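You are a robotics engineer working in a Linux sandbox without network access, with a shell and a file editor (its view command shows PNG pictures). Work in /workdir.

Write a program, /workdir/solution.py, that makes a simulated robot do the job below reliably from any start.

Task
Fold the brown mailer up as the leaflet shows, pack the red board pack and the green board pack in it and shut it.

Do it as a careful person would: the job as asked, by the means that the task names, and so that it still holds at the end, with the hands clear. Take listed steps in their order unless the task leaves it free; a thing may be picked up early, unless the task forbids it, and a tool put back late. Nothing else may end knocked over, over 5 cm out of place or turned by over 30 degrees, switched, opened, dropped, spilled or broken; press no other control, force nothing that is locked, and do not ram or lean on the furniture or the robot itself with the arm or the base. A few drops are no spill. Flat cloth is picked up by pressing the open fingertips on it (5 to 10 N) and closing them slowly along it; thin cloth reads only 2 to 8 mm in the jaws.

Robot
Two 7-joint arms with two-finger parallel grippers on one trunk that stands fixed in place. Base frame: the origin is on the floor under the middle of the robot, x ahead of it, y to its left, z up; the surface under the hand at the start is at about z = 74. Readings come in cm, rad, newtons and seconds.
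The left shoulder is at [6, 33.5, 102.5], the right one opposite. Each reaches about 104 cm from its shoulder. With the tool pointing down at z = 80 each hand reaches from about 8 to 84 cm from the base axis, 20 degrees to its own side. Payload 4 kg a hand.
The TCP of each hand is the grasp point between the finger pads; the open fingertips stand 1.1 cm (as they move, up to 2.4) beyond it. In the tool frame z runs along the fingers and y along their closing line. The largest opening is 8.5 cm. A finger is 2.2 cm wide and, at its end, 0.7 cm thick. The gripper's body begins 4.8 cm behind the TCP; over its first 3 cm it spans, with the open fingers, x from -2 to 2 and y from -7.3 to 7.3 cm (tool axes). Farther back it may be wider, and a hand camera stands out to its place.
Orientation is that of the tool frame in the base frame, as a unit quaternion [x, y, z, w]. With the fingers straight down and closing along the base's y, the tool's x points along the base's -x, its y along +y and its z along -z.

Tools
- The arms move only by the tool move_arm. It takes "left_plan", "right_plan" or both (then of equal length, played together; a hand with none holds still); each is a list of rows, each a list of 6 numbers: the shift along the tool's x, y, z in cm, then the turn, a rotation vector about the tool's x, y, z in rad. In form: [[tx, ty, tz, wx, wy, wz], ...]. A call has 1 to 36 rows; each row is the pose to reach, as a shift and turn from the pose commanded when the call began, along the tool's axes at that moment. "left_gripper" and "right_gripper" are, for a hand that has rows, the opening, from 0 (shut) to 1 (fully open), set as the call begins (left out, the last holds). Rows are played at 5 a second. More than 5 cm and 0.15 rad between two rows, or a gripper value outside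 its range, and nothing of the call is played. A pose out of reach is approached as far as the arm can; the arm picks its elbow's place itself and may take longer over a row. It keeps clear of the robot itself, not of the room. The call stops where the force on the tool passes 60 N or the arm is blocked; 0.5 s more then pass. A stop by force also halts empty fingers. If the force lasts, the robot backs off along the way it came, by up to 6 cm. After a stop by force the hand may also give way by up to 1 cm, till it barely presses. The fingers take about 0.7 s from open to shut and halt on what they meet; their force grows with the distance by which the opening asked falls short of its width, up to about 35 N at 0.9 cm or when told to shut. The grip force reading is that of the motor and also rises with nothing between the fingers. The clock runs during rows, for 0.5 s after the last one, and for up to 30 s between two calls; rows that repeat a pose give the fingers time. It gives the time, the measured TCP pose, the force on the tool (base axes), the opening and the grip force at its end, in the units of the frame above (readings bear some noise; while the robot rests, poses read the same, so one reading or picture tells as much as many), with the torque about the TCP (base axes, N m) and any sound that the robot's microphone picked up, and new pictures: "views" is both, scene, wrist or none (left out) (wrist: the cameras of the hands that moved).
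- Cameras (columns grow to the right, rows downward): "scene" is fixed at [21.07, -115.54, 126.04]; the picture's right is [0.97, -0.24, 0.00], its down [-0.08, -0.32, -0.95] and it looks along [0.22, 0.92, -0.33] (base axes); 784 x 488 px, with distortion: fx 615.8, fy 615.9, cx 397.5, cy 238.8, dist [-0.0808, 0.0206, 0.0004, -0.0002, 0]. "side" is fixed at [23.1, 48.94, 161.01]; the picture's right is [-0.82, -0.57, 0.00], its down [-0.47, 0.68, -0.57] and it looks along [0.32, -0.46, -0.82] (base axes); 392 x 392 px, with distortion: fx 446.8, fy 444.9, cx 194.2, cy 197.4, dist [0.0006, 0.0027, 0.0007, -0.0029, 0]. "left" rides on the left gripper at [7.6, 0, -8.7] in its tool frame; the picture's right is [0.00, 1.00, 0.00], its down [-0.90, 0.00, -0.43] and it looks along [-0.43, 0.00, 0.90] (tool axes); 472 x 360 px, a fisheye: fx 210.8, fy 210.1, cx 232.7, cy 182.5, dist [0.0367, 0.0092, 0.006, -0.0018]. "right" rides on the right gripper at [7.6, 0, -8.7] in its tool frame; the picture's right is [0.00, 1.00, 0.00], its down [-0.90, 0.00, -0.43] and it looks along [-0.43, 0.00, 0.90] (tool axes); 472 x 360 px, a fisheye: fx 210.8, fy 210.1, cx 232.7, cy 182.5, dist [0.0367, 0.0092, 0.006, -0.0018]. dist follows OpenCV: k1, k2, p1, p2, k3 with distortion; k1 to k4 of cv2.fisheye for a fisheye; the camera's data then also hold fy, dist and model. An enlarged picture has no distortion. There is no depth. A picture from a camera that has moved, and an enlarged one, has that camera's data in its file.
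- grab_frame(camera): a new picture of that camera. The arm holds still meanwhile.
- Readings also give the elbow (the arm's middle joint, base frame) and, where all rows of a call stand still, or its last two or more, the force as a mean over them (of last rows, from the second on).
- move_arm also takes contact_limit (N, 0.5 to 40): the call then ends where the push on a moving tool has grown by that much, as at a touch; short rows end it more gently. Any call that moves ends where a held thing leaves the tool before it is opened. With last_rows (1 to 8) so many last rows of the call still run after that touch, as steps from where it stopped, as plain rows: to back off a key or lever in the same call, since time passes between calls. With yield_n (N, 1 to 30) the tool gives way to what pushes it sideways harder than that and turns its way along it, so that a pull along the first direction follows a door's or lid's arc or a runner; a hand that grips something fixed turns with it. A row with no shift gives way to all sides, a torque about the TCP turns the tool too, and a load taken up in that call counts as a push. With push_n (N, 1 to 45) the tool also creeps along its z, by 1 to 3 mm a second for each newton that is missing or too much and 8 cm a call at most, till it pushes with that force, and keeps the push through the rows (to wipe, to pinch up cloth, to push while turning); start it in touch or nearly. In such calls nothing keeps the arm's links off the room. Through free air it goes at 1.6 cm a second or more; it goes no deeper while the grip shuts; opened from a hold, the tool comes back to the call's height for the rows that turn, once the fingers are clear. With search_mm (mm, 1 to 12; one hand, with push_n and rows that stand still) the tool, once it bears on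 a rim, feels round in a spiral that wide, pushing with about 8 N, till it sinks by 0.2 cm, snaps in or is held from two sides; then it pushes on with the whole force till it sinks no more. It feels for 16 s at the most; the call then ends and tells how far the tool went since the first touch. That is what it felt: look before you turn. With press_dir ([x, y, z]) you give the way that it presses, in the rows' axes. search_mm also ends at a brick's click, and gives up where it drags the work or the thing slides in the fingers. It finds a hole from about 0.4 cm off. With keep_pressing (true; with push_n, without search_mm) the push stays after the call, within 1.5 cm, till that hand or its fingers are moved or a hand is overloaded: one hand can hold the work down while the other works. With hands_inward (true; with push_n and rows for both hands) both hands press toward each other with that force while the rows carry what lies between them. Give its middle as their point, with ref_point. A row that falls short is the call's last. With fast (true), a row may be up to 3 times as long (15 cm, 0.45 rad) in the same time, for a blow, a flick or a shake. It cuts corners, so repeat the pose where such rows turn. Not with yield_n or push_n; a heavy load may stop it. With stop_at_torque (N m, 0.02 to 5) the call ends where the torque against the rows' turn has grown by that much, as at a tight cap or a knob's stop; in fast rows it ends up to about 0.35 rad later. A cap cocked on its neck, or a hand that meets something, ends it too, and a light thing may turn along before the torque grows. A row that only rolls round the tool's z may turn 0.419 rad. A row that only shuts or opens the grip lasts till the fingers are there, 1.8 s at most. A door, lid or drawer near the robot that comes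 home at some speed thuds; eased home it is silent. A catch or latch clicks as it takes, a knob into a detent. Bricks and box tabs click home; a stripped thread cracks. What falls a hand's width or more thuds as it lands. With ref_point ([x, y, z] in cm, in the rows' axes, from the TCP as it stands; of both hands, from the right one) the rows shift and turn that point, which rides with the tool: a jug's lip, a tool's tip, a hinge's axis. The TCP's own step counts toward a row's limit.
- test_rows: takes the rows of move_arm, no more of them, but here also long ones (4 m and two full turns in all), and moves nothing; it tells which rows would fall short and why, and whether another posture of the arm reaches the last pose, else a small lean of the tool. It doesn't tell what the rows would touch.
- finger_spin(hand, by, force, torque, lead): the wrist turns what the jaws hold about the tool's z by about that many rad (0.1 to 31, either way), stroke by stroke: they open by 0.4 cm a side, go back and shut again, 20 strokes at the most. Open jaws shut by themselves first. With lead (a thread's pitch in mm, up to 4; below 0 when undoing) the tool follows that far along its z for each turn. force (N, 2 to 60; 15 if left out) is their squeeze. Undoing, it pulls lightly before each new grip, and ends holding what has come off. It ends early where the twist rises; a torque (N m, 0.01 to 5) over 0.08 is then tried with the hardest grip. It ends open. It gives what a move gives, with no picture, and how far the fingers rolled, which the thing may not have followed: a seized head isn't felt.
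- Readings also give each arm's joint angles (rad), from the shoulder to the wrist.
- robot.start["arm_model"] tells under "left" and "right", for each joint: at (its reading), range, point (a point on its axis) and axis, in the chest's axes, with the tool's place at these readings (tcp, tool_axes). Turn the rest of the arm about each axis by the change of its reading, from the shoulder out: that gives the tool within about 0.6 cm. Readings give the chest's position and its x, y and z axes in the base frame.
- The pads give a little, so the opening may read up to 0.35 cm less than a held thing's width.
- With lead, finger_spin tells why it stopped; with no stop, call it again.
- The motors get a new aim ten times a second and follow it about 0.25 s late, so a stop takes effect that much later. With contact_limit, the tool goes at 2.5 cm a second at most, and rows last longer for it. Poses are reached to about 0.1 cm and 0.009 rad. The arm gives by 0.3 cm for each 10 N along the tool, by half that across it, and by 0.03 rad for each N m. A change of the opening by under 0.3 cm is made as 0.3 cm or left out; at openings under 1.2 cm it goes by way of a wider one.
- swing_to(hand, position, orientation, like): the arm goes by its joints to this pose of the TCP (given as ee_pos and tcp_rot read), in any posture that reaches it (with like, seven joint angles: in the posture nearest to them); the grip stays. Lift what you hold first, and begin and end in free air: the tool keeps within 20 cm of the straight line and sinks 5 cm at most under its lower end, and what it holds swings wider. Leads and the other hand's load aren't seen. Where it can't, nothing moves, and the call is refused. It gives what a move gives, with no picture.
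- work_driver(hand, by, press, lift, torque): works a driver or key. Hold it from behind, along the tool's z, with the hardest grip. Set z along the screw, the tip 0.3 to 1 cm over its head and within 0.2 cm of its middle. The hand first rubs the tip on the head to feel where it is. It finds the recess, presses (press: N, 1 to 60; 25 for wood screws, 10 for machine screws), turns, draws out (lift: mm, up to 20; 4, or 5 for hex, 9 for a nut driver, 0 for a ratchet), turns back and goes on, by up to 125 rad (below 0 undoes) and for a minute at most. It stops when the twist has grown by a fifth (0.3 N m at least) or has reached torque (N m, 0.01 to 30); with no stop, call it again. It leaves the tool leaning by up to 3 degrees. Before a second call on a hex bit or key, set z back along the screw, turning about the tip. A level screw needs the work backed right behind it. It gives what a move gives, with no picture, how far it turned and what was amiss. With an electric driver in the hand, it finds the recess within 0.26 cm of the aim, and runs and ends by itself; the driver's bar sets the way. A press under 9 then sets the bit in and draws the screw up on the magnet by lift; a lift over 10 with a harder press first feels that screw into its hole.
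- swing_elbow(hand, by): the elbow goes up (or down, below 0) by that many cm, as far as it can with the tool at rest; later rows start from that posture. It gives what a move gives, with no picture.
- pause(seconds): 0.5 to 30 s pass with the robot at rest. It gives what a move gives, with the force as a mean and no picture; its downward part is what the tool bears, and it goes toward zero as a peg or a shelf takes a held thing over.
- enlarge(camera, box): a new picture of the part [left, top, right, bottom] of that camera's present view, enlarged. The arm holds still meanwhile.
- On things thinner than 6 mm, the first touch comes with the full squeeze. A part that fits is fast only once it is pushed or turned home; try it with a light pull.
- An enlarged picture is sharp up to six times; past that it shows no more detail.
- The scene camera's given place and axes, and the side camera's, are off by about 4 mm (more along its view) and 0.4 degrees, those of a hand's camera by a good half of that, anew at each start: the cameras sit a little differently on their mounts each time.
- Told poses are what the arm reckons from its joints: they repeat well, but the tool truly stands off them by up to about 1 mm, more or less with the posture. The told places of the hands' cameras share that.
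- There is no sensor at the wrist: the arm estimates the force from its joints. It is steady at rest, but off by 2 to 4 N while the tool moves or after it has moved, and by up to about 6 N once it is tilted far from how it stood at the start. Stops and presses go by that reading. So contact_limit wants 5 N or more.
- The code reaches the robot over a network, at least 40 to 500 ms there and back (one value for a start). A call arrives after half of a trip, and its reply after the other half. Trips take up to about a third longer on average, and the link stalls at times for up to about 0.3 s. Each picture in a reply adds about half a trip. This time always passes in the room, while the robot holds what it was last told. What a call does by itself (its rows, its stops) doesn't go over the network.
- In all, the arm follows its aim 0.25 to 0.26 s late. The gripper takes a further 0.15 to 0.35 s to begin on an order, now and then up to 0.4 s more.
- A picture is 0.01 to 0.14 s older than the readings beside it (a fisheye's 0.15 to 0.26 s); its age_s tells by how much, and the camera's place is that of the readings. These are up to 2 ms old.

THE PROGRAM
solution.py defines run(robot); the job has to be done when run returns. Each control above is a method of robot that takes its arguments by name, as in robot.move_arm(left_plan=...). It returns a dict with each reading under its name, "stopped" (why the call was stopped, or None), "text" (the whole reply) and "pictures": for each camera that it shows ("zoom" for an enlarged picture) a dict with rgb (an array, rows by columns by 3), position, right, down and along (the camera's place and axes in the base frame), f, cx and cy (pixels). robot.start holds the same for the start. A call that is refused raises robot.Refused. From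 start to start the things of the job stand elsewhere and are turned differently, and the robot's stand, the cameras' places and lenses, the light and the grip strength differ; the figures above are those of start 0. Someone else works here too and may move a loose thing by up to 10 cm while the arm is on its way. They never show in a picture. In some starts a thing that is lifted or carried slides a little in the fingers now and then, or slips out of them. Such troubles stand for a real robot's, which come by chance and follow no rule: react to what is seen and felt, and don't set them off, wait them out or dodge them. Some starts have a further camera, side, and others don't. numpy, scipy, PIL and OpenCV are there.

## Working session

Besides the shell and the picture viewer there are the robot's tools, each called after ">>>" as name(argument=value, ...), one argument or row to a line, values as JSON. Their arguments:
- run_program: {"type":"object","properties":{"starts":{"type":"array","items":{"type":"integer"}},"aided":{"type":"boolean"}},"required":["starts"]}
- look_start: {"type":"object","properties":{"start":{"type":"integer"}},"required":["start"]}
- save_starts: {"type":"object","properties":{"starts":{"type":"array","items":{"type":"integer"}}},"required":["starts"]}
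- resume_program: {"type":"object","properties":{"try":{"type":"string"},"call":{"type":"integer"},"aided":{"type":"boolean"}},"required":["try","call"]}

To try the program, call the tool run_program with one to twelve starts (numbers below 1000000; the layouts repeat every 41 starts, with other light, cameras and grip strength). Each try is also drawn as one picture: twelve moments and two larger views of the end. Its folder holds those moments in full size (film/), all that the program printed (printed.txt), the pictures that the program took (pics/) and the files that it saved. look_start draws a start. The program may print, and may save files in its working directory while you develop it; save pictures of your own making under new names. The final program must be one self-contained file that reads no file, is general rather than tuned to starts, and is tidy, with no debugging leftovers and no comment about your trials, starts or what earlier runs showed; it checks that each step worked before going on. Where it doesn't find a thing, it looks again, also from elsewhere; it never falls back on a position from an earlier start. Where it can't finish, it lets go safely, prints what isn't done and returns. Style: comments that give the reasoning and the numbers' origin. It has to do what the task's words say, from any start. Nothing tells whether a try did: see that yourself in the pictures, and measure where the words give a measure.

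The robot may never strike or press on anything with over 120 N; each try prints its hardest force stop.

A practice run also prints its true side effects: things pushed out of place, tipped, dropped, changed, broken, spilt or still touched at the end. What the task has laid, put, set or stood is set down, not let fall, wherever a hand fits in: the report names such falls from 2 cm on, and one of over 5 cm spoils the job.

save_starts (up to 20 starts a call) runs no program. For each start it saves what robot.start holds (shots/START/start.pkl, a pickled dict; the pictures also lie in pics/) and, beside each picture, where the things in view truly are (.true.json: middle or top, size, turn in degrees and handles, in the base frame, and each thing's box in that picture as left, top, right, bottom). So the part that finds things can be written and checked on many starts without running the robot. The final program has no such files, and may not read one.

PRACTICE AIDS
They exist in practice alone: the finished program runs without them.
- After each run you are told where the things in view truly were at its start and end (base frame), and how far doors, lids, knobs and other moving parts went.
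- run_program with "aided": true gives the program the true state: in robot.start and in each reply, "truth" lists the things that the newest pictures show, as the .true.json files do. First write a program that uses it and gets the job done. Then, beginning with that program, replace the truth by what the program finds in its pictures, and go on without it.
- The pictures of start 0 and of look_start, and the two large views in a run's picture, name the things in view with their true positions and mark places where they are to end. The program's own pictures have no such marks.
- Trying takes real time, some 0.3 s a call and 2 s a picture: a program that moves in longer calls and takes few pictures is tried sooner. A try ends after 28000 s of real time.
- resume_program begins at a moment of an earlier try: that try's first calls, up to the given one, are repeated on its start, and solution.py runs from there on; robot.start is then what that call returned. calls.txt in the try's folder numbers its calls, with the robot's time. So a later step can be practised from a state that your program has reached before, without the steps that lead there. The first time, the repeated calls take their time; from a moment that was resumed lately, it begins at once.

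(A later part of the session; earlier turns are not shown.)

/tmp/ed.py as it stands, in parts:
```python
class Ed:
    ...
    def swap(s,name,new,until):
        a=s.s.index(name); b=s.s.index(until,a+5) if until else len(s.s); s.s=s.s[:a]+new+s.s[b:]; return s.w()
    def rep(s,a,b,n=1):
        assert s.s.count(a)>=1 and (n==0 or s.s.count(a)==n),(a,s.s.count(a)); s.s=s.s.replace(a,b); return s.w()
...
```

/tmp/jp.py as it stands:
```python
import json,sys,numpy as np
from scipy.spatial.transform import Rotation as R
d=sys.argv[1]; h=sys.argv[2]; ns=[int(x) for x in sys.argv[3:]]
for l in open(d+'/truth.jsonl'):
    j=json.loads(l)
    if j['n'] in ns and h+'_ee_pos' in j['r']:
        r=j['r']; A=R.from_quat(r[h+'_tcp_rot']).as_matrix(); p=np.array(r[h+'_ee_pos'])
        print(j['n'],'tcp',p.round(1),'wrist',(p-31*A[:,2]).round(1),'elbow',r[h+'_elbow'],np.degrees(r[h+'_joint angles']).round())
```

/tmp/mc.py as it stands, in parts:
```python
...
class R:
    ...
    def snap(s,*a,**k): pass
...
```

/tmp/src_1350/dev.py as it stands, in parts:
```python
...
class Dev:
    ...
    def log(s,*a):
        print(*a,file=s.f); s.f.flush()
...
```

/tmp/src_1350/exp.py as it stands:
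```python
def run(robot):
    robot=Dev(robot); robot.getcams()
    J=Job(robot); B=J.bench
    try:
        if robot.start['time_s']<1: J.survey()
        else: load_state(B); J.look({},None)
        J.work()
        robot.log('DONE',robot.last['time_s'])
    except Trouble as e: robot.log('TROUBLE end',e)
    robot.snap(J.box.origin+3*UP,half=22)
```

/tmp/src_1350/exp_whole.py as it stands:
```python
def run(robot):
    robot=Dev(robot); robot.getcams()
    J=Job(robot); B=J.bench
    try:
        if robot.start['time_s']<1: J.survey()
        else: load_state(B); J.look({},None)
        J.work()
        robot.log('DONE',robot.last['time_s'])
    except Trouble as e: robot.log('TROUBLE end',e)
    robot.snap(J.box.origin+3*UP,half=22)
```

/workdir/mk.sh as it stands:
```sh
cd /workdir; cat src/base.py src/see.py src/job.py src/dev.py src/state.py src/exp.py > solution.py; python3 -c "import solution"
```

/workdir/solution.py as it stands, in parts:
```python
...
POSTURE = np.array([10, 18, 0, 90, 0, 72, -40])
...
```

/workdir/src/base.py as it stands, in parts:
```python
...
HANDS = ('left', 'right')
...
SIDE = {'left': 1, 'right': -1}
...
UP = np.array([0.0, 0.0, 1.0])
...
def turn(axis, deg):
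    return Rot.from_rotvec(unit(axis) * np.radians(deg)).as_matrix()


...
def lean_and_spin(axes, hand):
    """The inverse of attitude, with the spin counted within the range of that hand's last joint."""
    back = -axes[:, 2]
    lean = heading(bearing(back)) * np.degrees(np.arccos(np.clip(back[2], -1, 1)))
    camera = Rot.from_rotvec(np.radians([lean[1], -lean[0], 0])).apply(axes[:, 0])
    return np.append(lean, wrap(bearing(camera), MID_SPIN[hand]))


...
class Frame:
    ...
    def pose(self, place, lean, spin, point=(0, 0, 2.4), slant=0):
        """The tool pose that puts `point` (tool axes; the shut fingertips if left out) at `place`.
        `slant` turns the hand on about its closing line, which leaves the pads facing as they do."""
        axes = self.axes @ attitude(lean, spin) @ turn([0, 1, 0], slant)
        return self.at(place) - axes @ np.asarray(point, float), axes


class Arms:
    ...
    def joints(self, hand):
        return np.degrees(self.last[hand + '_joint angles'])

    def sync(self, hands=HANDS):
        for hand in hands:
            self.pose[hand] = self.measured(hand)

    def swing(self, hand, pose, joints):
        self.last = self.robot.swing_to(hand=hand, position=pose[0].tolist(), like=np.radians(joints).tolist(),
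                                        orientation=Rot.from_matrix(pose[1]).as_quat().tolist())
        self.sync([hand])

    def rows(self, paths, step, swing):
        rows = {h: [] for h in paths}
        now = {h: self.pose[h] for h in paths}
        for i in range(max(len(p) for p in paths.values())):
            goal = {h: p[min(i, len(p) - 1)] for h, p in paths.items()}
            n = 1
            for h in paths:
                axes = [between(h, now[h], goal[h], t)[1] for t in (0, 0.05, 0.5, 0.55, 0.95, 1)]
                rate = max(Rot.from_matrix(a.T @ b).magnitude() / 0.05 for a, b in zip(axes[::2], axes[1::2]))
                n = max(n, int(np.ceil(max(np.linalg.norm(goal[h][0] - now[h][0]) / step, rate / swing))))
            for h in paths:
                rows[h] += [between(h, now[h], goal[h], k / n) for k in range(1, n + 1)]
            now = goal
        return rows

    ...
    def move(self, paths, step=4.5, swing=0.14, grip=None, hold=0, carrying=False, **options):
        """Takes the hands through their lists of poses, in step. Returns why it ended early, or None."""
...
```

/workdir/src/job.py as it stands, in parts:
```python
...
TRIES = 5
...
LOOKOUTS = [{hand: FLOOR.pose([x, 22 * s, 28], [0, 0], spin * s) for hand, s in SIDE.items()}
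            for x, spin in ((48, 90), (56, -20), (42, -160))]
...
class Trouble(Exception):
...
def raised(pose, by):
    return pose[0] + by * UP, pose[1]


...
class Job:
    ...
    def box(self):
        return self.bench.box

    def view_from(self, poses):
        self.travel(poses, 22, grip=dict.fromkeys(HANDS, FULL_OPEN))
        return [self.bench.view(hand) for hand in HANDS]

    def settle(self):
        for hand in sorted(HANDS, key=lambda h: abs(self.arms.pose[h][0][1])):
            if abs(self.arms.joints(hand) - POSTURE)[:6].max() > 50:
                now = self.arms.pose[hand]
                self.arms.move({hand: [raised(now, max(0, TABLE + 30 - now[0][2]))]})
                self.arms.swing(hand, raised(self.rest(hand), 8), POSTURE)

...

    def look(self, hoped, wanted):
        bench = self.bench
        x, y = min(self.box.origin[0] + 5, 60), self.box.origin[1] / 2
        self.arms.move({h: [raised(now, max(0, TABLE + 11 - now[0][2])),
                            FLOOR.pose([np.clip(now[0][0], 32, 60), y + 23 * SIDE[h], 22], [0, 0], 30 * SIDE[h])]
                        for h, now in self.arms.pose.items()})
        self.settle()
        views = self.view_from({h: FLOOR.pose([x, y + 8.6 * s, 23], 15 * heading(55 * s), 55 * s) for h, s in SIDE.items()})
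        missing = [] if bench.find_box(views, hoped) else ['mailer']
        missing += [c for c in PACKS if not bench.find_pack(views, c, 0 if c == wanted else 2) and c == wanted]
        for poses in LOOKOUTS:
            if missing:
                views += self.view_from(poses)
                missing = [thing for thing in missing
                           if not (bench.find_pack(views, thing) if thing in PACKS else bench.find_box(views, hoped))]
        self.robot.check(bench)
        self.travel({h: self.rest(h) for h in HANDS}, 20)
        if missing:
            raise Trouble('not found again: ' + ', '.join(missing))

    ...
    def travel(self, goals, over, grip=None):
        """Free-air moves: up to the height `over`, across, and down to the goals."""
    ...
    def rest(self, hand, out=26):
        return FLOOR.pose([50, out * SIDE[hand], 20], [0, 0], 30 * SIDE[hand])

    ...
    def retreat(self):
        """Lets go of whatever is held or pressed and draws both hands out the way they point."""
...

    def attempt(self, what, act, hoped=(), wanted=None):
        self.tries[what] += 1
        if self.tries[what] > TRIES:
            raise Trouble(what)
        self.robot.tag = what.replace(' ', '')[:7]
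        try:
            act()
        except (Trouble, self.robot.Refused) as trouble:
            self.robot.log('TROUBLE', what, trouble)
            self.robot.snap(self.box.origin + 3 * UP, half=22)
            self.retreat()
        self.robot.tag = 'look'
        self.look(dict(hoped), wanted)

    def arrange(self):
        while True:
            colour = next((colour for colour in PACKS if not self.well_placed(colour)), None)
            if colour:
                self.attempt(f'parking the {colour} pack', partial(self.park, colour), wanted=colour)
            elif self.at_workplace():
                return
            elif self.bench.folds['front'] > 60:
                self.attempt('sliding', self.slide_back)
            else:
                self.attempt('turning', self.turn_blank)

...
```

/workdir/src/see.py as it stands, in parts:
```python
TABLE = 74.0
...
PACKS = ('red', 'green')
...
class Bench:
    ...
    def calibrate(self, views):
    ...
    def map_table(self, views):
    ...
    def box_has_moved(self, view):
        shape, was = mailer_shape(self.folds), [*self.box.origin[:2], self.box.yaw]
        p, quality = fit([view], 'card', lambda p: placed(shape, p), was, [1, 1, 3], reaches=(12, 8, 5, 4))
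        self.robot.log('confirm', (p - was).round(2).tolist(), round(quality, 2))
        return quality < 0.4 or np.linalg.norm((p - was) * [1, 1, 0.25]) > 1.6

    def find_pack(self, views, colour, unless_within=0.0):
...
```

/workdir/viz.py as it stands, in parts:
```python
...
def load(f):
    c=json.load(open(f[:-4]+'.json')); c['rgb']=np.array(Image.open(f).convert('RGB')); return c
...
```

View /workdir/pics/ov.png

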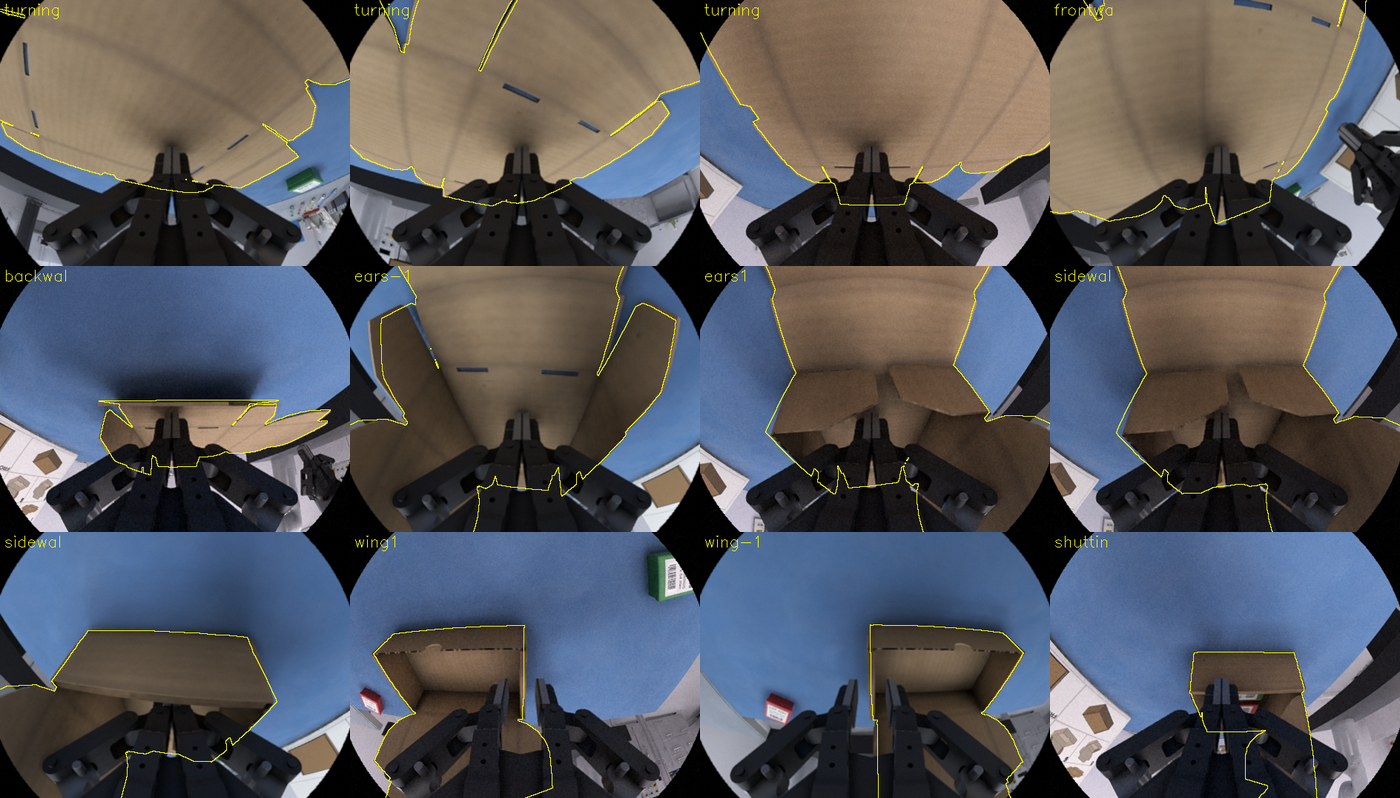

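```bash
cd /workdir && python3 - <<'E'
import pickle,numpy as np
from solution import *
st=pickle.load(open('shots/0/start.pkl','rb')); M=st['arm_model']; print(M.keys()); print(M['left']); print([k for k in st if 'chest' in k])
E
```

```text
dict_keys(['left', 'right'])
{'at': [0.05184, 0.38223, -0.64106, 1.48109, 0.23021, 1.3542, 2.43351], 'range': [[-3.05433, 3.05433], [-2.19911, 2.19911], [-3.05433, 3.05433], [0.03491, 2.53073], [-3.05433, 3.05433], [-2.04204, 2.04204], [-3.05433, 3.05433]], 'point': [[6.0, 33.0, -12.84], [6.03, 33.54, 0.0], [13.9, 33.77, 19.52], [21.36, 32.87, 39.18], [36.45, 19.14, 34.85], [44.3, 12.4, 32.58], [44.29, 12.38, 15.83]], 'axis': [[0.0, 0.0, -1.0], [0.0519, 0.9987, 0.0], [0.3725, -0.0194, 0.9278], [0.5956, 0.7717, -0.2231], [0.7422, -0.6349, -0.2146], [0.65, 0.7599, -0.0001], [0.0001, -0.0003, -1.0]], 'slides': [False, False, False, False, False, False, False], 'tcp': [44.29, 12.38, 1.63], 'tool_axes': [[-1.0, -0.0005, -0.0001], [-0.0005, 1.0, -0.0003], [0.0001, -0.0003, -1.0]]}
['chest position', 'chest axes']
```

```bash
cd /workdir && cat > /tmp/e9.py <<'E'
from ed import Ed
Ed('see.py').rep("quality < 0.4 or","quality < 0.35 or")
b=Ed('base.py')
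b.swap("    def swing(self",'''    def pose_at(self, hand, joints):
        """The tool's pose at these joint angles, by the robot's model of its arm."""
        model = self.robot.start['arm_model'][hand]
        p, axes = np.array(model['tcp']), np.array(model['tool_axes']).T
        for point, axis, change in reversed(list(zip(model['point'], model['axis'], joints - np.degrees(model['at'])))):
            p, axes = point + turn(axis, change) @ (p - point), turn(axis, change) @ axes
        chest = np.array(self.last['chest axes']).T
        return self.last['chest position'] + chest @ p, chest @ axes

    def swing(self, hand, pose, joints):
        self.last = self.robot.swing_to(hand=hand, position=pose[0].tolist(), like=np.radians(joints).tolist(),
                                        orientation=Rot.from_matrix(pose[1]).as_quat().tolist())
        self.sync([hand])

''',"    def rows(self")
E
PYTHONPATH=. python3 /tmp/e9.py; ./mk.sh; python3 - <<'E'
import pickle,numpy as np
from solution import *
np.set_printoptions(precision=1,suppress=True)
for s in (0,3,7,86):
    class R: start=pickle.load(open(f'shots/{s}/start.pkl','rb'))
    A=Arms(R)
    for h in HANDS:
        p,a=A.pose_at(h,A.joints(h)); print(s,h,p-A.pose[h][0],np.degrees(Rot.from_matrix(a.T@A.pose[h][1]).magnitude()).round(1),A.joints(h),A.pose[h][0],lean_and_spin(a,h))
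for h in HANDS: p,a=A.pose_at(h,POSTURE); print(p,lean_and_spin(a,h))
q=np.array([61,48,101,88,133,-99,-176.])
for t in np.linspace(0,1,7): p,a=A.pose_at('left',q+t*(POSTURE-q)); print(p,lean_and_spin(a,'left'))
E
python3 /tmp/jp.py runs/047_start0 left 1 2 3 12 75; python3 /tmp/jp.py runs/047_start0 right 1 2 3 12 75; head -c 600 runs/047_start0/truth.jsonl >/dev/null; grep -c chest runs/047_start0/log.txt
```

```text
0 left [-0.  0.  0.] 0.1 [  3.   21.9 -36.7  84.9  13.2  77.6 139.4] [ 44.3  12.4 104.1] [   0.     0.  -179.9]
0 right [-0.  0. -0.] 0.1 [-20.9  33.9 -56.9  89.7  29.3  72.5 139.5] [ 49.7 -22.   97.6] [  0.   -0.1 180. ]
3 left [-0.1  0.  -0.1] 0.1 [  27.1   26.4   50.2   91.6  -21.    72.  -153.4] [50.3 37.8 99.1] [   0.1    0.  -179.8]
3 right [ 0. -0.  0.] 0.1 [ 44.7  18.3   0.5  79.6  -0.1  82.2 135.8] [ 37.6  -1.9 107.2] [  0.   0. 180.]
7 left [-0.  0. -0.] 0.1 [-33.1  48.8 -76.8  80.2  47.3  86.6 139.1] [55.2 30.  98.4] [  -0.1   -0.  -179.9]
7 right [-0.  0. -0.] 0.1 [ 35.4  15.6  -8.3  85.2   2.3  79.4 136.1] [ 37.3  -5.1 106.3] [ -0.    0.  179.9]
86 left [-0.   0.  -0.1] 0.1 [  0.3  35.9 -42.1  75.1  23.8  77.7 138.1] [52.9 12.6 99.5] [  -0.    -0.  -179.9]
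86 right [ 0.  0. -0.] 0.1 [ -49.9    5.8   -2.2   97.5    0.2   76.7 -132.4] [ 29.4 -58.7 106.2] [ -0.   -0.  179.9]
[ 48.2  25.4 101.8] [-0. -0. 30.]
[ 48.2 -25.4 101.8] [ -0.  -0. -30.]
[ 48.2  23.9 103.9] [-0.  -0.9 31.1]
[ 66.   20.7 104.2] [-28.3  12.   10.7]
[ 78.6  22.6 111.6] [-56.3  13.7   9. ]
[ 82.6  31.9 116.4] [-70.2  -6.2  24.9]
[ 77.4  40.2 112.3] [-55.4 -25.6  42.9]
[ 65.2  37.7 103.9] [-27.7 -20.3  45.4]
[ 48.2  25.4 101.8] [-0. -0. 30.]
1 tcp [ 50.   26.  104.4] wrist [ 50.   26.1 135.4] elbow [19.61, 30.09, 142.18] [ 14.  19.   8.  83.  -3.  78. -36.]
2 tcp [ 50.   26.  104.4] wrist [ 50.   26.1 135.4] elbow [19.61, 30.09, 142.18] [ 14.  19.   8.  83.  -3.  78. -36.]
3 tcp [ 48.   22.  104.4] wrist [ 48.   21.9 135.4] elbow [17.81, 27.49, 142.49] [ 27.  18.  18.  86.  -5.  77. -99.]
75 tcp [50.  26.  96.4] wrist [ 49.9  26.  127.4] elbow [22.92, 34.3, 141.0] [ -3.  24. -16.  93.   7.  64. -46.]
1 tcp [ 49.7 -22.   97.6] wrist [ 49.7 -22.  128.6] elbow [27.21, -42.0, 137.71] [-21.  34. -57.  90.  29.  72. 140.]
2 tcp [ 50.  -26.  104.4] wrist [ 50.1 -26.1 135.4] elbow [19.71, -30.6, 142.19] [ 12.  19.   5.  83.  -2.  78. -37.]
3 tcp [ 48.  -22.  104.4] wrist [ 47.8 -22.  135.4] elbow [17.78, -28.09, 142.6] [  25.   17.   15.   86.   -4.   76. -100.]
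75 tcp [ 50.  -26.   96.5] wrist [ 49.9 -25.9 127.5] elbow [22.19, -31.3, 141.3] [  8.  23.  -2.  93.   1.  64. -40.]
0
```

```bash
cd /workdir && cat > /tmp/e10.py <<'E'
from ed import Ed
b=Ed('base.py')
b.swap("    def swing(self",'''    def swing(self, hand, joints):
        """Takes the arm to these joint angles. Returns whether the robot found a way there."""
        p, axes = self.pose_at(hand, joints)
        try:
            self.last = self.robot.swing_to(hand=hand, position=p.tolist(), like=np.radians(joints).tolist(),
                                            orientation=Rot.from_matrix(axes).as_quat().tolist())
        except self.robot.Refused:
            return False
        self.sync([hand])
        return True

''',"    def rows(self")
b.rep("np.array(self.last['chest axes'])","np.array(self.robot.start['chest axes'])").rep("self.last['chest position']","self.robot.start['chest position']")
j=Ed('job.py')
j.swap("    def settle(self)",'''    def settle(self, leeway):
        arms = self.arms
        for hand in sorted(HANDS, key=lambda h: SIDE[h] * arms.pose[h][0][1]):
            if abs(arms.joints(hand) - POSTURE)[:6].max() > leeway:
                arms.move({hand: [raised(arms.pose[hand], max(0, TABLE + 32 - arms.pose[hand][0][2]))]})
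                if not arms.swing(hand, POSTURE):
                    for joints in np.linspace(arms.joints(hand), POSTURE, 7)[1:]:
                        arms.swing(hand, joints)

    def survey(self):
        self.settle(0)
        views = [view for poses in LOOKOUTS for view in self.view_from(poses)]
        if not self.bench.calibrate(views):
            raise Trouble('the flat mailer is not found')
        self.bench.map_table(views)
        for colour in PACKS:
            if not self.bench.find_pack(views, colour):
                raise Trouble(f'the {colour} pack is not found')
        self.travel({h: self.rest(h) for h in HANDS}, 20)

''',"    def look(self")
j.rep("        self.settle()\n","        self.settle(50)\n")
j.swap("    def attempt(self",'''    def succeeds(self, act):
        try:
            act()
        except (Trouble, self.robot.Refused) as trouble:
            self.robot.log('TROUBLE', self.robot.tag, trouble)
            self.box and self.robot.snap(self.box.origin + 3 * UP, half=22)
            self.retreat()
            return False
        return True

    def insist(self, look):
        if not any(self.succeeds(look) for _ in range(3)):
            raise Trouble('the mailer or a pack cannot be found')

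    def attempt(self, what, act, hoped=(), wanted=None):
        self.tries[what] += 1
        if self.tries[what] > TRIES:
            raise Trouble(what)
        self.robot.tag = what.replace(' ', '')[:7]
        self.succeeds(act)
        self.robot.tag = 'look'
        self.insist(partial(self.look, dict(hoped), wanted))

''',"    def arrange(self")
Ed('exp.py').rep("J.survey()","J.insist(J.survey)")
E
PYTHONPATH=. python3 /tmp/e10.py; cp src/exp.py src/exp_whole.py; ./mk.sh; python3 - <<'E'
import pickle,glob,numpy as np
P=np.array([[*(s:=pickle.load(open(f,'rb')))['left_ee_pos'],*s['right_ee_pos']] for f in glob.glob('/workdir/shots/*/start.pkl')]); print(P.min(0),P.max(0),(P[:,1]-P[:,4]).min())
E
```

```text
[ 30.78   6.62  97.26  29.42 -64.39  97.6 ] [ 55.19  69.83 108.24  56.42  -1.91 108.21] 31.27
```

>>> run_program(
  starts=[0,16,5,9,10,12,13,15,17,19],
  aided=true,
)

```text
start 0: the program ran to its end; ended at 897 s after 389 calls; force stops 0; side effects: none; picture: runs/051_start0/film.png
truly, at the start (base frame, cm): brown mailer middle [47.8, -4.2, 74.1], turned -96.0 degrees; red board pack middle [43.7, 27.6, 75.0], turned 54.0 degrees; brown mailer inside top [48.2, -4.2, 74.2], turned -96.0 degrees; green board pack middle [41.0, -28.1, 75.0], turned -8.0 degrees; brown mailer right inner wall middle [46.0, -20.4, 74.1], turned to 0.0 degrees (shut 90.0, open 0.0); brown mailer right wall top middle [46.3, -17.9, 74.1], turned to 0.0 degrees (shut 90.0, open 0.0); brown mailer right outer wall middle [46.6, -15.3, 74.1], turned to -0.0 degrees (shut 90.0, open 0.0); brown mailer right back ear middle [54.4, -16.0, 74.1], turned to 0.0 degrees (shut 90.0, open 0.0); brown mailer right front ear middle [38.9, -14.3, 74.1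], turned to -0.0 degrees (shut 90.0, open 0.0); brown mailer right lid wing middle [62.7, -15.6, 74.1], turned to 0.0 degrees (shut 90.0, open 0.0); brown mailer back wall middle [55.7, -5.0, 74.1], turned to -0.0 degrees (shut 90.0, open 0.0); brown mailer left inner wall middle [49.6, 12.0, 74.1], turned to 0.0 degrees (shut 90.0, open 0.0); brown mailer left front ear middle [41.3, 7.6, 74.1], turned to -0.0 degrees (shut 90.0, open 0.0); brown mailer left wall top middle [49.3, 9.5, 74.1], turned to 0.0 degrees (shut 90.0, open 0.0); brown mailer left outer wall middle [49.0, 7.0, 74.1], turned to -0.0 degrees (shut 90.0, open 0.0); brown mailer front wall middle [40.0, -3.3, 74.1], turned to 0.0 degrees (shut 90.0, open 0.0)
truly, at the end (base frame, cm): brown mailer middle [50.7, -0.9, 74.1], turned 88.0 degrees; red board pack middle [51.1, 2.5, 75.2], turned 88.0 degrees; brown mailer inside top [50.3, -0.9, 74.2], turned 88.0 degrees; green board pack middle [51.1, -4.3, 75.2], turned -92.0 degrees; brown mailer left wall top middle [50.5, -9.5, 78.8], turned to 90.9 degrees (shut 90.0, open 0.0); brown mailer right wall top middle [50.9, 7.8, 78.8], turned to 91.2 degrees (shut 90.0, open 0.0); brown mailer left outer wall middle [50.5, -9.7, 76.5], turned to 89.4 degrees (shut 90.0, open 0.0); brown mailer left lid wing middle [50.6, -8.9, 76.9], turned to 88.1 degrees (shut 90.0, open 0.0); brown mailer left inner wall middle [50.5, -9.2, 76.5], turned to 88.7 degrees (shut 90.0, open 0.0); brown mailer left front ear middle [53.7, -9.6, 76.3], turned to 89.5 degrees (shut 90.0, open 0.0); brown mailer left back ear middle [47.3, -9.4, 76.2], turned to 89.5 degrees (shut 90.0, open 0.0); brown mailer right outer wall middle [50.9, 8.0, 76.5], turned to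 89.5 degrees (shut 90.0, open 0.0); brown mailer right lid wing middle [51.1, 7.2, 76.9], turned to 87.4 degrees (shut 90.0, open 0.0); brown mailer right inner wall middle [50.9, 7.5, 76.5], turned to 89.1 degrees (shut 90.0, open 0.0); brown mailer right back ear middle [47.8, 7.8, 76.2], turned to 89.5 degrees (shut 90.0, open 0.0); brown mailer lid middle [50.7, -0.9, 78.6], turned to 91.2 degrees (shut 90.0, open 0.0)
truly, parts that move: brown mailer right inner wall turns from 90 (shut) to 0 (open) degrees: 0 at the start, -26.5 to 104.7 on the way, 89.1 at the end; brown mailer right wall top turns from 90 (shut) to 0 (open) degrees: 0 at the start, 0 to 130.6 on the way, 91.2 at the end; brown mailer right outer wall turns from 90 (shut) to 0 (open) degrees: -0 at the start, -0.1 to 90.5 on the way, 89.5 at the end; brown mailer right back ear turns from 90 (shut) to 0 (open) degrees: 0 at the start, -25.9 to 154 on the way, 89.5 at the end; brown mailer right front ear turns from 90 (shut) to 0 (open) degrees: -0 at the start, -27.7 to 158.5 on the way, 89.5 at the end; brown mailer right lid wing turns from 90 (shut) to 0 (open) degrees: 0 at the start, -0.6 to 150 on the way, 87.4 at the end; brown mailer back wall turns from 90 (shut) to 0 (open) degrees: -0 at the start, -0.2 to 151.4 on the way, 90.1 at the end; brown mailer left inner wall turns from 90 (shut) to 0 (open) degrees: 0 at the start, -20.3 to 103.7 on the way, 88.7 at the end

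start 16: the program ran to its end; ended at 727 s after 363 calls; force stops 0; side effects: none; picture: runs/051_start16/film.png
truly, at the start (base frame, cm): brown mailer middle [56.7, 0.8, 74.1], turned 36.0 degrees; red board pack middle [51.3, 27.6, 75.0], turned -111.0 degrees; brown mailer inside top [56.5, 1.1, 74.2], turned 36.0 degrees; green board pack middle [77.8, -19.8, 75.0], turned -63.0 degrees; brown mailer tuck flap middle [43.2, 19.7, 74.1], turned to 0.0 degrees (shut 90.0, open 0.0); brown mailer right lid wing middle [55.3, 19.5, 74.1], turned to 0.0 degrees (shut 90.0, open 0.0); brown mailer lid middle [47.5, 13.6, 74.1], turned to -0.0 degrees (shut 90.0, open 0.0); brown mailer left front ear middle [52.3, -12.0, 74.1], turned to -0.0 degrees (shut 90.0, open 0.0); brown mailer left inner wall middle [43.5, -8.7, 74.1], turned to 0.0 degrees (shut 90.0, open 0.0); brown mailer left wall top middle [45.5, -7.2, 74.1], turned to 0.0 degrees (shut 90.0, open 0.0); brown mailer right back ear middle [61.2, 13.5, 74.1], turned to 0.0 degrees (shut 90.0, open 0.0); brown mailer left outer wall middle [47.6, -5.7, 74.1], turned to -0.0 degrees (shut 90.0, open 0.0); brown mailer back wall middle [52.1, 7.2, 74.1], turned to -0.0 degrees (shut 90.0, open 0.0); brown mailer left lid wing middle [39.5, 8.2, 74.1], turned to 0.0 degrees (shut 90.0, open 0.0); brown mailer front wall middle [61.4, -5.7, 74.1], turned to 0.0 degrees (shut 90.0, open 0.0); brown mailer left back ear middle [43.2, 0.7, 74.1], turned to 0.0 degrees (shut 90.0, open 0.0)
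truly, at the end (base frame, cm): brown mailer middle [50.9, 1.1, 74.1], turned 92.0 degrees; red board pack middle [51.2, 5.0, 75.2], turned -89.0 degrees; brown mailer inside top [50.5, 1.1, 74.2], turned 92.0 degrees; green board pack middle [51.3, -2.4, 75.2], turned -88.0 degrees; brown mailer right wall top middle [50.6, 9.7, 78.8], turned to 90.5 degrees (shut 90.0, open 0.0); brown mailer left wall top middle [51.1, -7.5, 78.8], turned to 90.5 degrees (shut 90.0, open 0.0); brown mailer right outer wall middle [50.6, 9.9, 76.5], turned to 89.4 degrees (shut 90.0, open 0.0); brown mailer right lid wing middle [50.8, 9.2, 76.9], turned to 87.7 degrees (shut 90.0, open 0.0); brown mailer right inner wall middle [50.6, 9.5, 76.5], turned to 89.6 degrees (shut 90.0, open 0.0); brown mailer right front ear middle [53.8, 9.8, 76.3], turned to 89.5 degrees (shut 90.0, open 0.0); brown mailer right back ear middle [47.5, 9.6, 76.2], turned to 89.5 degrees (shut 90.0, open 0.0); brown mailer left outer wall middle [51.1, -7.8, 76.5], turned to 89.4 degrees (shut 90.0, open 0.0); brown mailer left lid wing middle [51.2, -6.9, 76.9], turned to 88.6 degrees (shut 90.0, open 0.0); brown mailer left back ear middle [48.0, -7.6, 76.2], turned to 89.5 degrees (shut 90.0, open 0.0); brown mailer left inner wall middle [51.1, -7.3, 76.5], turned to 88.6 degrees (shut 90.0, open 0.0); brown mailer left front ear middle [54.3, -7.4, 76.3], turned to 89.5 degrees (shut 90.0, open 0.0)
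truly, parts that move: brown mailer tuck flap turns from 90 (shut) to 0 (open) degrees: 0 at the start, -5.4 to 107.3 on the way, 88.3 at the end; brown mailer right lid wing turns from 90 (shut) to 0 (open) degrees: 0 at the start, -0.1 to 154.6 on the way, 87.7 at the end; brown mailer lid turns from 90 (shut) to 0 (open) degrees: -0 at the start, -14.8 to 91.2 on the way, 91.1 at the end; brown mailer left front ear turns from 90 (shut) to 0 (open) degrees: -0 at the start, -26.7 to 154.4 on the way, 89.5 at the end; brown mailer left inner wall turns from 90 (shut) to 0 (open) degrees: 0 at the start, -24.4 to 104.2 on the way, 88.6 at the end; brown mailer left wall top turns from 90 (shut) to 0 (open) degrees: 0 at the start, 0 to 131.5 on the way, 90.5 at the end; brown mailer right back ear turns from 90 (shut) to 0 (open) degrees: 0 at the start, -23 to 152.5 on the way, 89.5 at the end; brown mailer left outer wall turns from 90 (shut) to 0 (open) degrees: -0 at the start, -0.2 to 90.5 on the way, 89.4 at the end

start 5: the program ran to its end; ended at 645 s after 326 calls; force stops 0; side effects: none; picture: runs/051_start5/film.png
truly, at the start (base frame, cm): brown mailer middle [59.5, 0.7, 74.1], turned 69.0 degrees; red board pack middle [63.5, 36.9, 75.0], turned 117.0 degrees; brown mailer inside top [59.1, 0.9, 74.2], turned 69.0 degrees; green board pack middle [63.2, -23.5, 75.0], turned -151.0 degrees; brown mailer left inner wall middle [53.7, -14.5, 74.1], turned to 0.0 degrees (shut 90.0, open 0.0); brown mailer left wall top middle [54.6, -12.2, 74.1], turned to 0.0 degrees (shut 90.0, open 0.0); brown mailer left outer wall middle [55.5, -9.8, 74.1], turned to -0.0 degrees (shut 90.0, open 0.0); brown mailer left back ear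 middle [48.3, -6.8, 74.1], turned to 0.0 degrees (shut 90.0, open 0.0); brown mailer left front ear middle [62.9, -12.3, 74.1], turned to -0.0 degrees (shut 90.0, open 0.0); brown mailer right lid wing middle [47.9, 15.5, 74.1], turned to 0.0 degrees (shut 90.0, open 0.0); brown mailer tuck flap middle [37.7, 9.0, 74.1], turned to -0.0 degrees (shut 90.0, open 0.0); brown mailer left lid wing middle [41.0, -2.7, 74.1], turned to 0.0 degrees (shut 90.0, open 0.0); brown mailer lid middle [44.7, 6.3, 74.1], turned to -0.0 degrees (shut 90.0, open 0.0); brown mailer right back ear middle [56.1, 13.8, 74.1], turned to 0.0 degrees (shut 90.0, open 0.0); brown mailer back wall middle [52.0, 3.5, 74.1], turned to -0.0 degrees (shut 90.0, open 0.0); brown mailer front wall middle [66.9, -2.1, 74.1], turned to 0.0 degrees (shut 90.0, open 0.0)
truly, at the end (base frame, cm): brown mailer middle [50.8, -1.0, 74.1], turned 89.0 degrees; red board pack middle [50.9, 2.8, 75.2], turned 90.0 degrees; brown mailer inside top [50.4, -1.0, 74.2], turned 89.0 degrees; green board pack middle [51.2, -4.2, 75.2], turned -91.0 degrees; brown mailer left wall top middle [50.7, -9.6, 78.8], turned to 90.2 degrees (shut 90.0, open 0.0); brown mailer right wall top middle [50.9, 7.6, 78.8], turned to 90.8 degrees (shut 90.0, open 0.0); brown mailer left outer wall middle [50.7, -9.9, 76.5], turned to 89.4 degrees (shut 90.0, open 0.0); brown mailer left lid wing middle [50.9, -9.0, 76.9], turned to 88.6 degrees (shut 90.0, open 0.0); brown mailer left inner wall middle [50.7, -9.3, 76.5], turned to 89.0 degrees (shut 90.0, open 0.0); brown mailer left back ear middle [47.6, -9.6, 76.2], turned to 89.5 degrees (shut 90.0, open 0.0); brown mailer left front ear middle [53.9, -9.7, 76.3], turned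 to 89.5 degrees (shut 90.0, open 0.0); brown mailer right outer wall middle [50.9, 7.9, 76.5], turned to 89.4 degrees (shut 90.0, open 0.0); brown mailer right lid wing middle [51.1, 7.1, 76.9], turned to 88.1 degrees (shut 90.0, open 0.0); brown mailer right inner wall middle [50.9, 7.4, 76.5], turned to 88.9 degrees (shut 90.0, open 0.0); brown mailer right back ear middle [47.8, 7.7, 76.2], turned to 89.5 degrees (shut 90.0, open 0.0); brown mailer right front ear middle [54.1, 7.6, 76.3], turned to 89.5 degrees (shut 90.0, open 0.0)
truly, parts that move: brown mailer left inner wall turns from 90 (shut) to 0 (open) degrees: 0 at the start, -24.3 to 103.3 on the way, 89 at the end; brown mailer left wall top turns from 90 (shut) to 0 (open) degrees: 0 at the start, 0 to 130.4 on the way, 90.2 at the end; brown mailer left outer wall turns from 90 (shut) to 0 (open) degrees: -0 at the start, -0.2 to 90.5 on the way, 89.4 at the end; brown mailer left back ear turns from 90 (shut) to 0 (open) degrees: 0 at the start, -21.4 to 154.4 on the way, 89.5 at the end; brown mailer left front ear turns from 90 (shut) to 0 (open) degrees: -0 at the start, -27.7 to 156.3 on the way, 89.5 at the end; brown mailer right lid wing turns from 90 (shut) to 0 (open) degrees: 0 at the start, -1.5 to 152 on the way, 88.1 at the end; brown mailer tuck flap turns from 90 (shut) to 0 (open) degrees: -0 at the start, -6.1 to 108 on the way, 88.2 at the end; brown mailer left lid wing turns from 90 (shut) to 0 (open) degrees: 0 at the start, 0 to 151.5 on the way, 88.6 at the end

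start 9: the program ran to its end; ended at 659 s after 324 calls; force stops 0; side effects: none; picture: runs/051_start9/film.png
truly, at the start (base frame, cm): brown mailer middle [60.8, 1.3, 74.1], turned 173.0 degrees; red board pack middle [60.4, 25.9, 75.0], turned 139.0 degrees; brown mailer inside top [60.7, 0.9, 74.2], turned 173.0 degrees; green board pack middle [50.8, -28.3, 75.0], turned 34.0 degrees; brown mailer tuck flap middle [57.9, -21.8, 74.1], turned to -0.0 degrees (shut 90.0, open 0.0); brown mailer right front ear middle [50.8, 10.4, 74.1], turned to -0.0 degrees (shut 90.0, open 0.0); brown mailer right lid wing middle [49.2, -13.4, 74.1], turned to 0.0 degrees (shut 90.0, open 0.0); brown mailer lid middle [58.8, -14.3, 74.1], turned to -0.0 degrees (shut 90.0, open 0.0); brown mailer front wall middle [61.7, 9.2, 74.1], turned to 0.0 degrees (shut 90.0, open 0.0); brown mailer right outer wall middle [49.6, 2.7, 74.1], turned to -0.0 degrees (shut 90.0, open 0.0); brown mailer right wall top middle [47.1, 3.0, 74.1], turned to 0.0 degrees (shut 90.0, open 0.0); brown mailer right inner wall middle [44.6, 3.3, 74.1], turned to 0.0 degrees (shut 90.0, open 0.0); brown mailer right back ear middle [48.9, -5.1, 74.1], turned to 0.0 degrees (shut 90.0, open 0.0); brown mailer back wall middle [59.8, -6.6, 74.1], turned to -0.0 degrees (shut 90.0, open 0.0); brown mailer left lid wing middle [68.5, -15.8, 74.1], turned to 0.0 degrees (shut 90.0, open 0.0); brown mailer left front ear middle [72.6, 7.7, 74.1], turned to -0.0 degrees (shut 90.0, open 0.0)
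truly, at the end (base frame, cm): brown mailer middle [50.9, -0.8, 74.1], turned 91.0 degrees; red board pack middle [51.0, 2.9, 75.2], turned 92.0 degrees; brown mailer inside top [50.5, -0.8, 74.2], turned 91.0 degrees; green board pack middle [51.3, -4.0, 75.2], turned 91.0 degrees; brown mailer left wall top middle [51.1, -9.4, 78.8], turned to 89.9 degrees (shut 90.0, open 0.0); brown mailer right wall top middle [50.7, 7.8, 78.8], turned to 91.1 degrees (shut 90.0, open 0.0); brown mailer left outer wall middle [51.1, -9.7, 76.5], turned to 89.4 degrees (shut 90.0, open 0.0); brown mailer left lid wing middle [51.2, -8.9, 76.9], turned to 88.5 degrees (shut 90.0, open 0.0); brown mailer left inner wall middle [51.1, -9.2, 76.5], turned to 89.3 degrees (shut 90.0, open 0.0); brown mailer left back ear middle [47.9, -9.5, 76.2], turned to 89.5 degrees (shut 90.0, open 0.0); brown mailer left front ear middle [54.3, -9.4, 76.3], turned to 89.5 degrees (shut 90.0, open 0.0); brown mailer right outer wall middle [50.7, 8.0, 76.5], turned to 89.5 degrees (shut 90.0, open 0.0); brown mailer right lid wing middle [50.9, 7.3, 76.9], turned to 87.6 degrees (shut 90.0, open 0.0); brown mailer right inner wall middle [50.7, 7.6, 76.5], turned to 89.0 degrees (shut 90.0, open 0.0); brown mailer right back ear middle [47.6, 7.7, 76.2], turned to 89.5 degrees (shut 90.0, open 0.0); brown mailer right front ear middle [53.9, 7.9, 76.3], turned to 89.5 degrees (shut 90.0, open 0.0)
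truly, parts that move: brown mailer tuck flap turns from 90 (shut) to 0 (open) degrees: -0 at the start, -5.5 to 108.7 on the way, 88.3 at the end; brown mailer right front ear turns from 90 (shut) to 0 (open) degrees: -0 at the start, -27.7 to 153.6 on the way, 89.5 at the end; brown mailer right lid wing turns from 90 (shut) to 0 (open) degrees: 0 at the start, 0 to 149.2 on the way, 87.6 at the end; brown mailer lid turns from 90 (shut) to 0 (open) degrees: -0 at the start, -15 to 91.1 on the way, 91.1 at the end; brown mailer front wall turns from 90 (shut) to 0 (open) degrees: 0 at the start, 0 to 149.7 on the way, 89.4 at the end; brown mailer right outer wall turns from 90 (shut) to 0 (open) degrees: -0 at the start, -0 to 90.5 on the way, 89.5 at the end; brown mailer right wall top turns from 90 (shut) to 0 (open) degrees: 0 at the start, 0 to 128.6 on the way, 91.1 at the end; brown mailer right inner wall turns from 90 (shut) to 0 (open) degrees: 0 at the start, -22.6 to 103.3 on the way, 89 at the end

start 10: the program ran to its end; ended at 818 s after 393 calls; force stops 0; side effects: none; picture: runs/051_start10/film.png
truly, at the start (base frame, cm): brown mailer middle [50.3, -2.5, 74.1], turned -121.0 degrees; red board pack middle [45.1, 21.5, 75.0], turned -21.0 degrees; brown mailer inside top [50.6, -2.7, 74.2], turned -121.0 degrees; green board pack middle [68.6, -23.5, 75.2], turned -166.0 degrees; brown mailer left front ear middle [49.2, 10.9, 74.1], turned to -0.0 degrees (shut 90.0, open 0.0); brown mailer left inner wall middle [58.6, 11.5, 74.1], turned to -0.0 degrees (shut 90.0, open 0.0); brown mailer left wall top middle [57.3, 9.3, 74.1], turned to -0.0 degrees (shut 90.0, open 0.0); brown mailer left outer wall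 middle [56.0, 7.1, 74.1], turned to -0.0 degrees (shut 90.0, open 0.0); brown mailer right back ear middle [51.3, -16.0, 74.1], turned to 0.0 degrees (shut 90.0, open 0.0); brown mailer right inner wall middle [41.9, -16.5, 74.1], turned to 0.0 degrees (shut 90.0, open 0.0); brown mailer right wall top middle [43.2, -14.3, 74.1], turned to 0.0 degrees (shut 90.0, open 0.0); brown mailer right lid wing middle [59.1, -19.1, 74.1], turned to 0.0 degrees (shut 90.0, open 0.0); brown mailer right outer wall middle [44.5, -12.1, 74.1], turned to 0.0 degrees (shut 90.0, open 0.0); brown mailer front wall middle [43.5, 1.6, 74.1], turned to -0.0 degrees (shut 90.0, open 0.0); brown mailer left back ear middle [62.6, 3.0, 74.1], turned to 0.0 degrees (shut 90.0, open 0.0); brown mailer right front ear middle [37.9, -8.0, 74.1], turned to 0.0 degrees (shut 90.0, open 0.0)
truly, at the end (base frame, cm): brown mailer middle [50.7, -1.1, 74.1], turned 89.0 degrees; red board pack middle [51.1, 2.5, 75.2], turned -91.0 degrees; brown mailer inside top [50.3, -1.1, 74.2], turned 89.0 degrees; green board pack middle [51.1, -4.5, 75.2], turned -92.0 degrees; brown mailer left wall top middle [50.6, -9.8, 78.8], turned to 89.6 degrees (shut 90.0, open 0.0); brown mailer right wall top middle [50.9, 7.5, 78.8], turned to 90.1 degrees (shut 90.0, open 0.0); brown mailer left outer wall middle [50.6, -10.0, 76.5], turned to 89.4 degrees (shut 90.0, open 0.0); brown mailer left lid wing middle [50.8, -9.2, 76.9], turned to 88.6 degrees (shut 90.0, open 0.0); brown mailer left inner wall middle [50.6, -9.5, 76.5], turned to 89.6 degrees (shut 90.0, open 0.0); brown mailer left back ear middle [47.5, -9.7, 76.2], turned to 89.5 degrees (shut 90.0, open 0.0); brown mailer left front ear middle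 [53.8, -9.8, 76.3], turned to 89.5 degrees (shut 90.0, open 0.0); brown mailer right outer wall middle [50.9, 7.7, 76.5], turned to 89.4 degrees (shut 90.0, open 0.0); brown mailer right lid wing middle [51.0, 6.9, 76.9], turned to 88.7 degrees (shut 90.0, open 0.0); brown mailer right inner wall middle [50.9, 7.2, 76.5], turned to 89.0 degrees (shut 90.0, open 0.0); brown mailer right back ear middle [47.7, 7.5, 76.2], turned to 89.5 degrees (shut 90.0, open 0.0); brown mailer right front ear middle [54.1, 7.4, 76.3], turned to 89.5 degrees (shut 90.0, open 0.0)
truly, parts that move: brown mailer left front ear turns from 90 (shut) to 0 (open) degrees: -0 at the start, -27.7 to 153.8 on the way, 89.5 at the end; brown mailer left inner wall turns from 90 (shut) to 0 (open) degrees: -0 at the start, -13.5 to 105.2 on the way, 89.6 at the end; brown mailer left wall top turns from 90 (shut) to 0 (open) degrees: -0 at the start, -0 to 122.1 on the way, 89.6 at the end; brown mailer left outer wall turns from 90 (shut) to 0 (open) degrees: -0 at the start, -0.2 to 90.5 on the way, 89.4 at the end; brown mailer right back ear turns from 90 (shut) to 0 (open) degrees: 0 at the start, -17.5 to 155.5 on the way, 89.5 at the end; brown mailer right inner wall turns from 90 (shut) to 0 (open) degrees: 0 at the start, -29.1 to 92.1 on the way, 89 at the end; brown mailer right wall top turns from 90 (shut) to 0 (open) degrees: 0 at the start, 0 to 134.2 on the way, 90.1 at the end; brown mailer right lid wing turns from 90 (shut) to 0 (open) degrees: 0 at the start, -0.3 to 152.1 on the way, 88.7 at the end

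start 12: the program ran to its end; ended at 713 s after 371 calls; force stops 0; side effects: none; picture: runs/051_start12/film.png
truly, at the start (base frame, cm): brown mailer middle [60.6, -3.5, 74.1], turned -80.0 degrees; red board pack middle [61.6, 29.8, 75.0], turned -24.0 degrees; brown mailer inside top [61.0, -3.5, 74.2], turned -80.0 degrees; green board pack middle [69.3, -29.8, 75.0], turned 99.0 degrees; brown mailer left inner wall middle [57.9, 12.6, 74.1], turned to 0.0 degrees (shut 90.0, open 0.0); brown mailer left wall top middle [58.4, 10.1, 74.1], turned to 0.0 degrees (shut 90.0, open 0.0); brown mailer left front ear middle [51.1, 6.0, 74.1], turned to -0.0 degrees (shut 90.0, open 0.0); brown mailer left outer wall middle [58.8, 7.5, 74.1], turned to -0.0 degrees (shut 90.0, open 0.0); brown mailer left back ear middle [66.5, 8.6, 74.1], turned to 0.0 degrees (shut 90.0, open 0.0); brown mailer right front ear middle [54.8, -15.7, 74.1], turned to -0.0 degrees (shut 90.0, open 0.0); brown mailer right inner wall middle [63.4, -19.6, 74.1], turned to 0.0 degrees (shut 90.0, open 0.0); brown mailer right wall top middle [62.9, -17.1, 74.1], turned to 0.0 degrees (shut 90.0, open 0.0); brown mailer front wall middle [52.8, -4.8, 74.1], turned to 0.0 degrees (shut 90.0, open 0.0); brown mailer right outer wall middle [62.5, -14.6, 74.1], turned to -0.0 degrees (shut 90.0, open 0.0); brown mailer left lid wing middle [74.9, 8.7, 74.1], turned to 0.0 degrees (shut 90.0, open 0.0); brown mailer back wall middle [68.5, -2.2, 74.1], turned to -0.0 degrees (shut 90.0, open 0.0)
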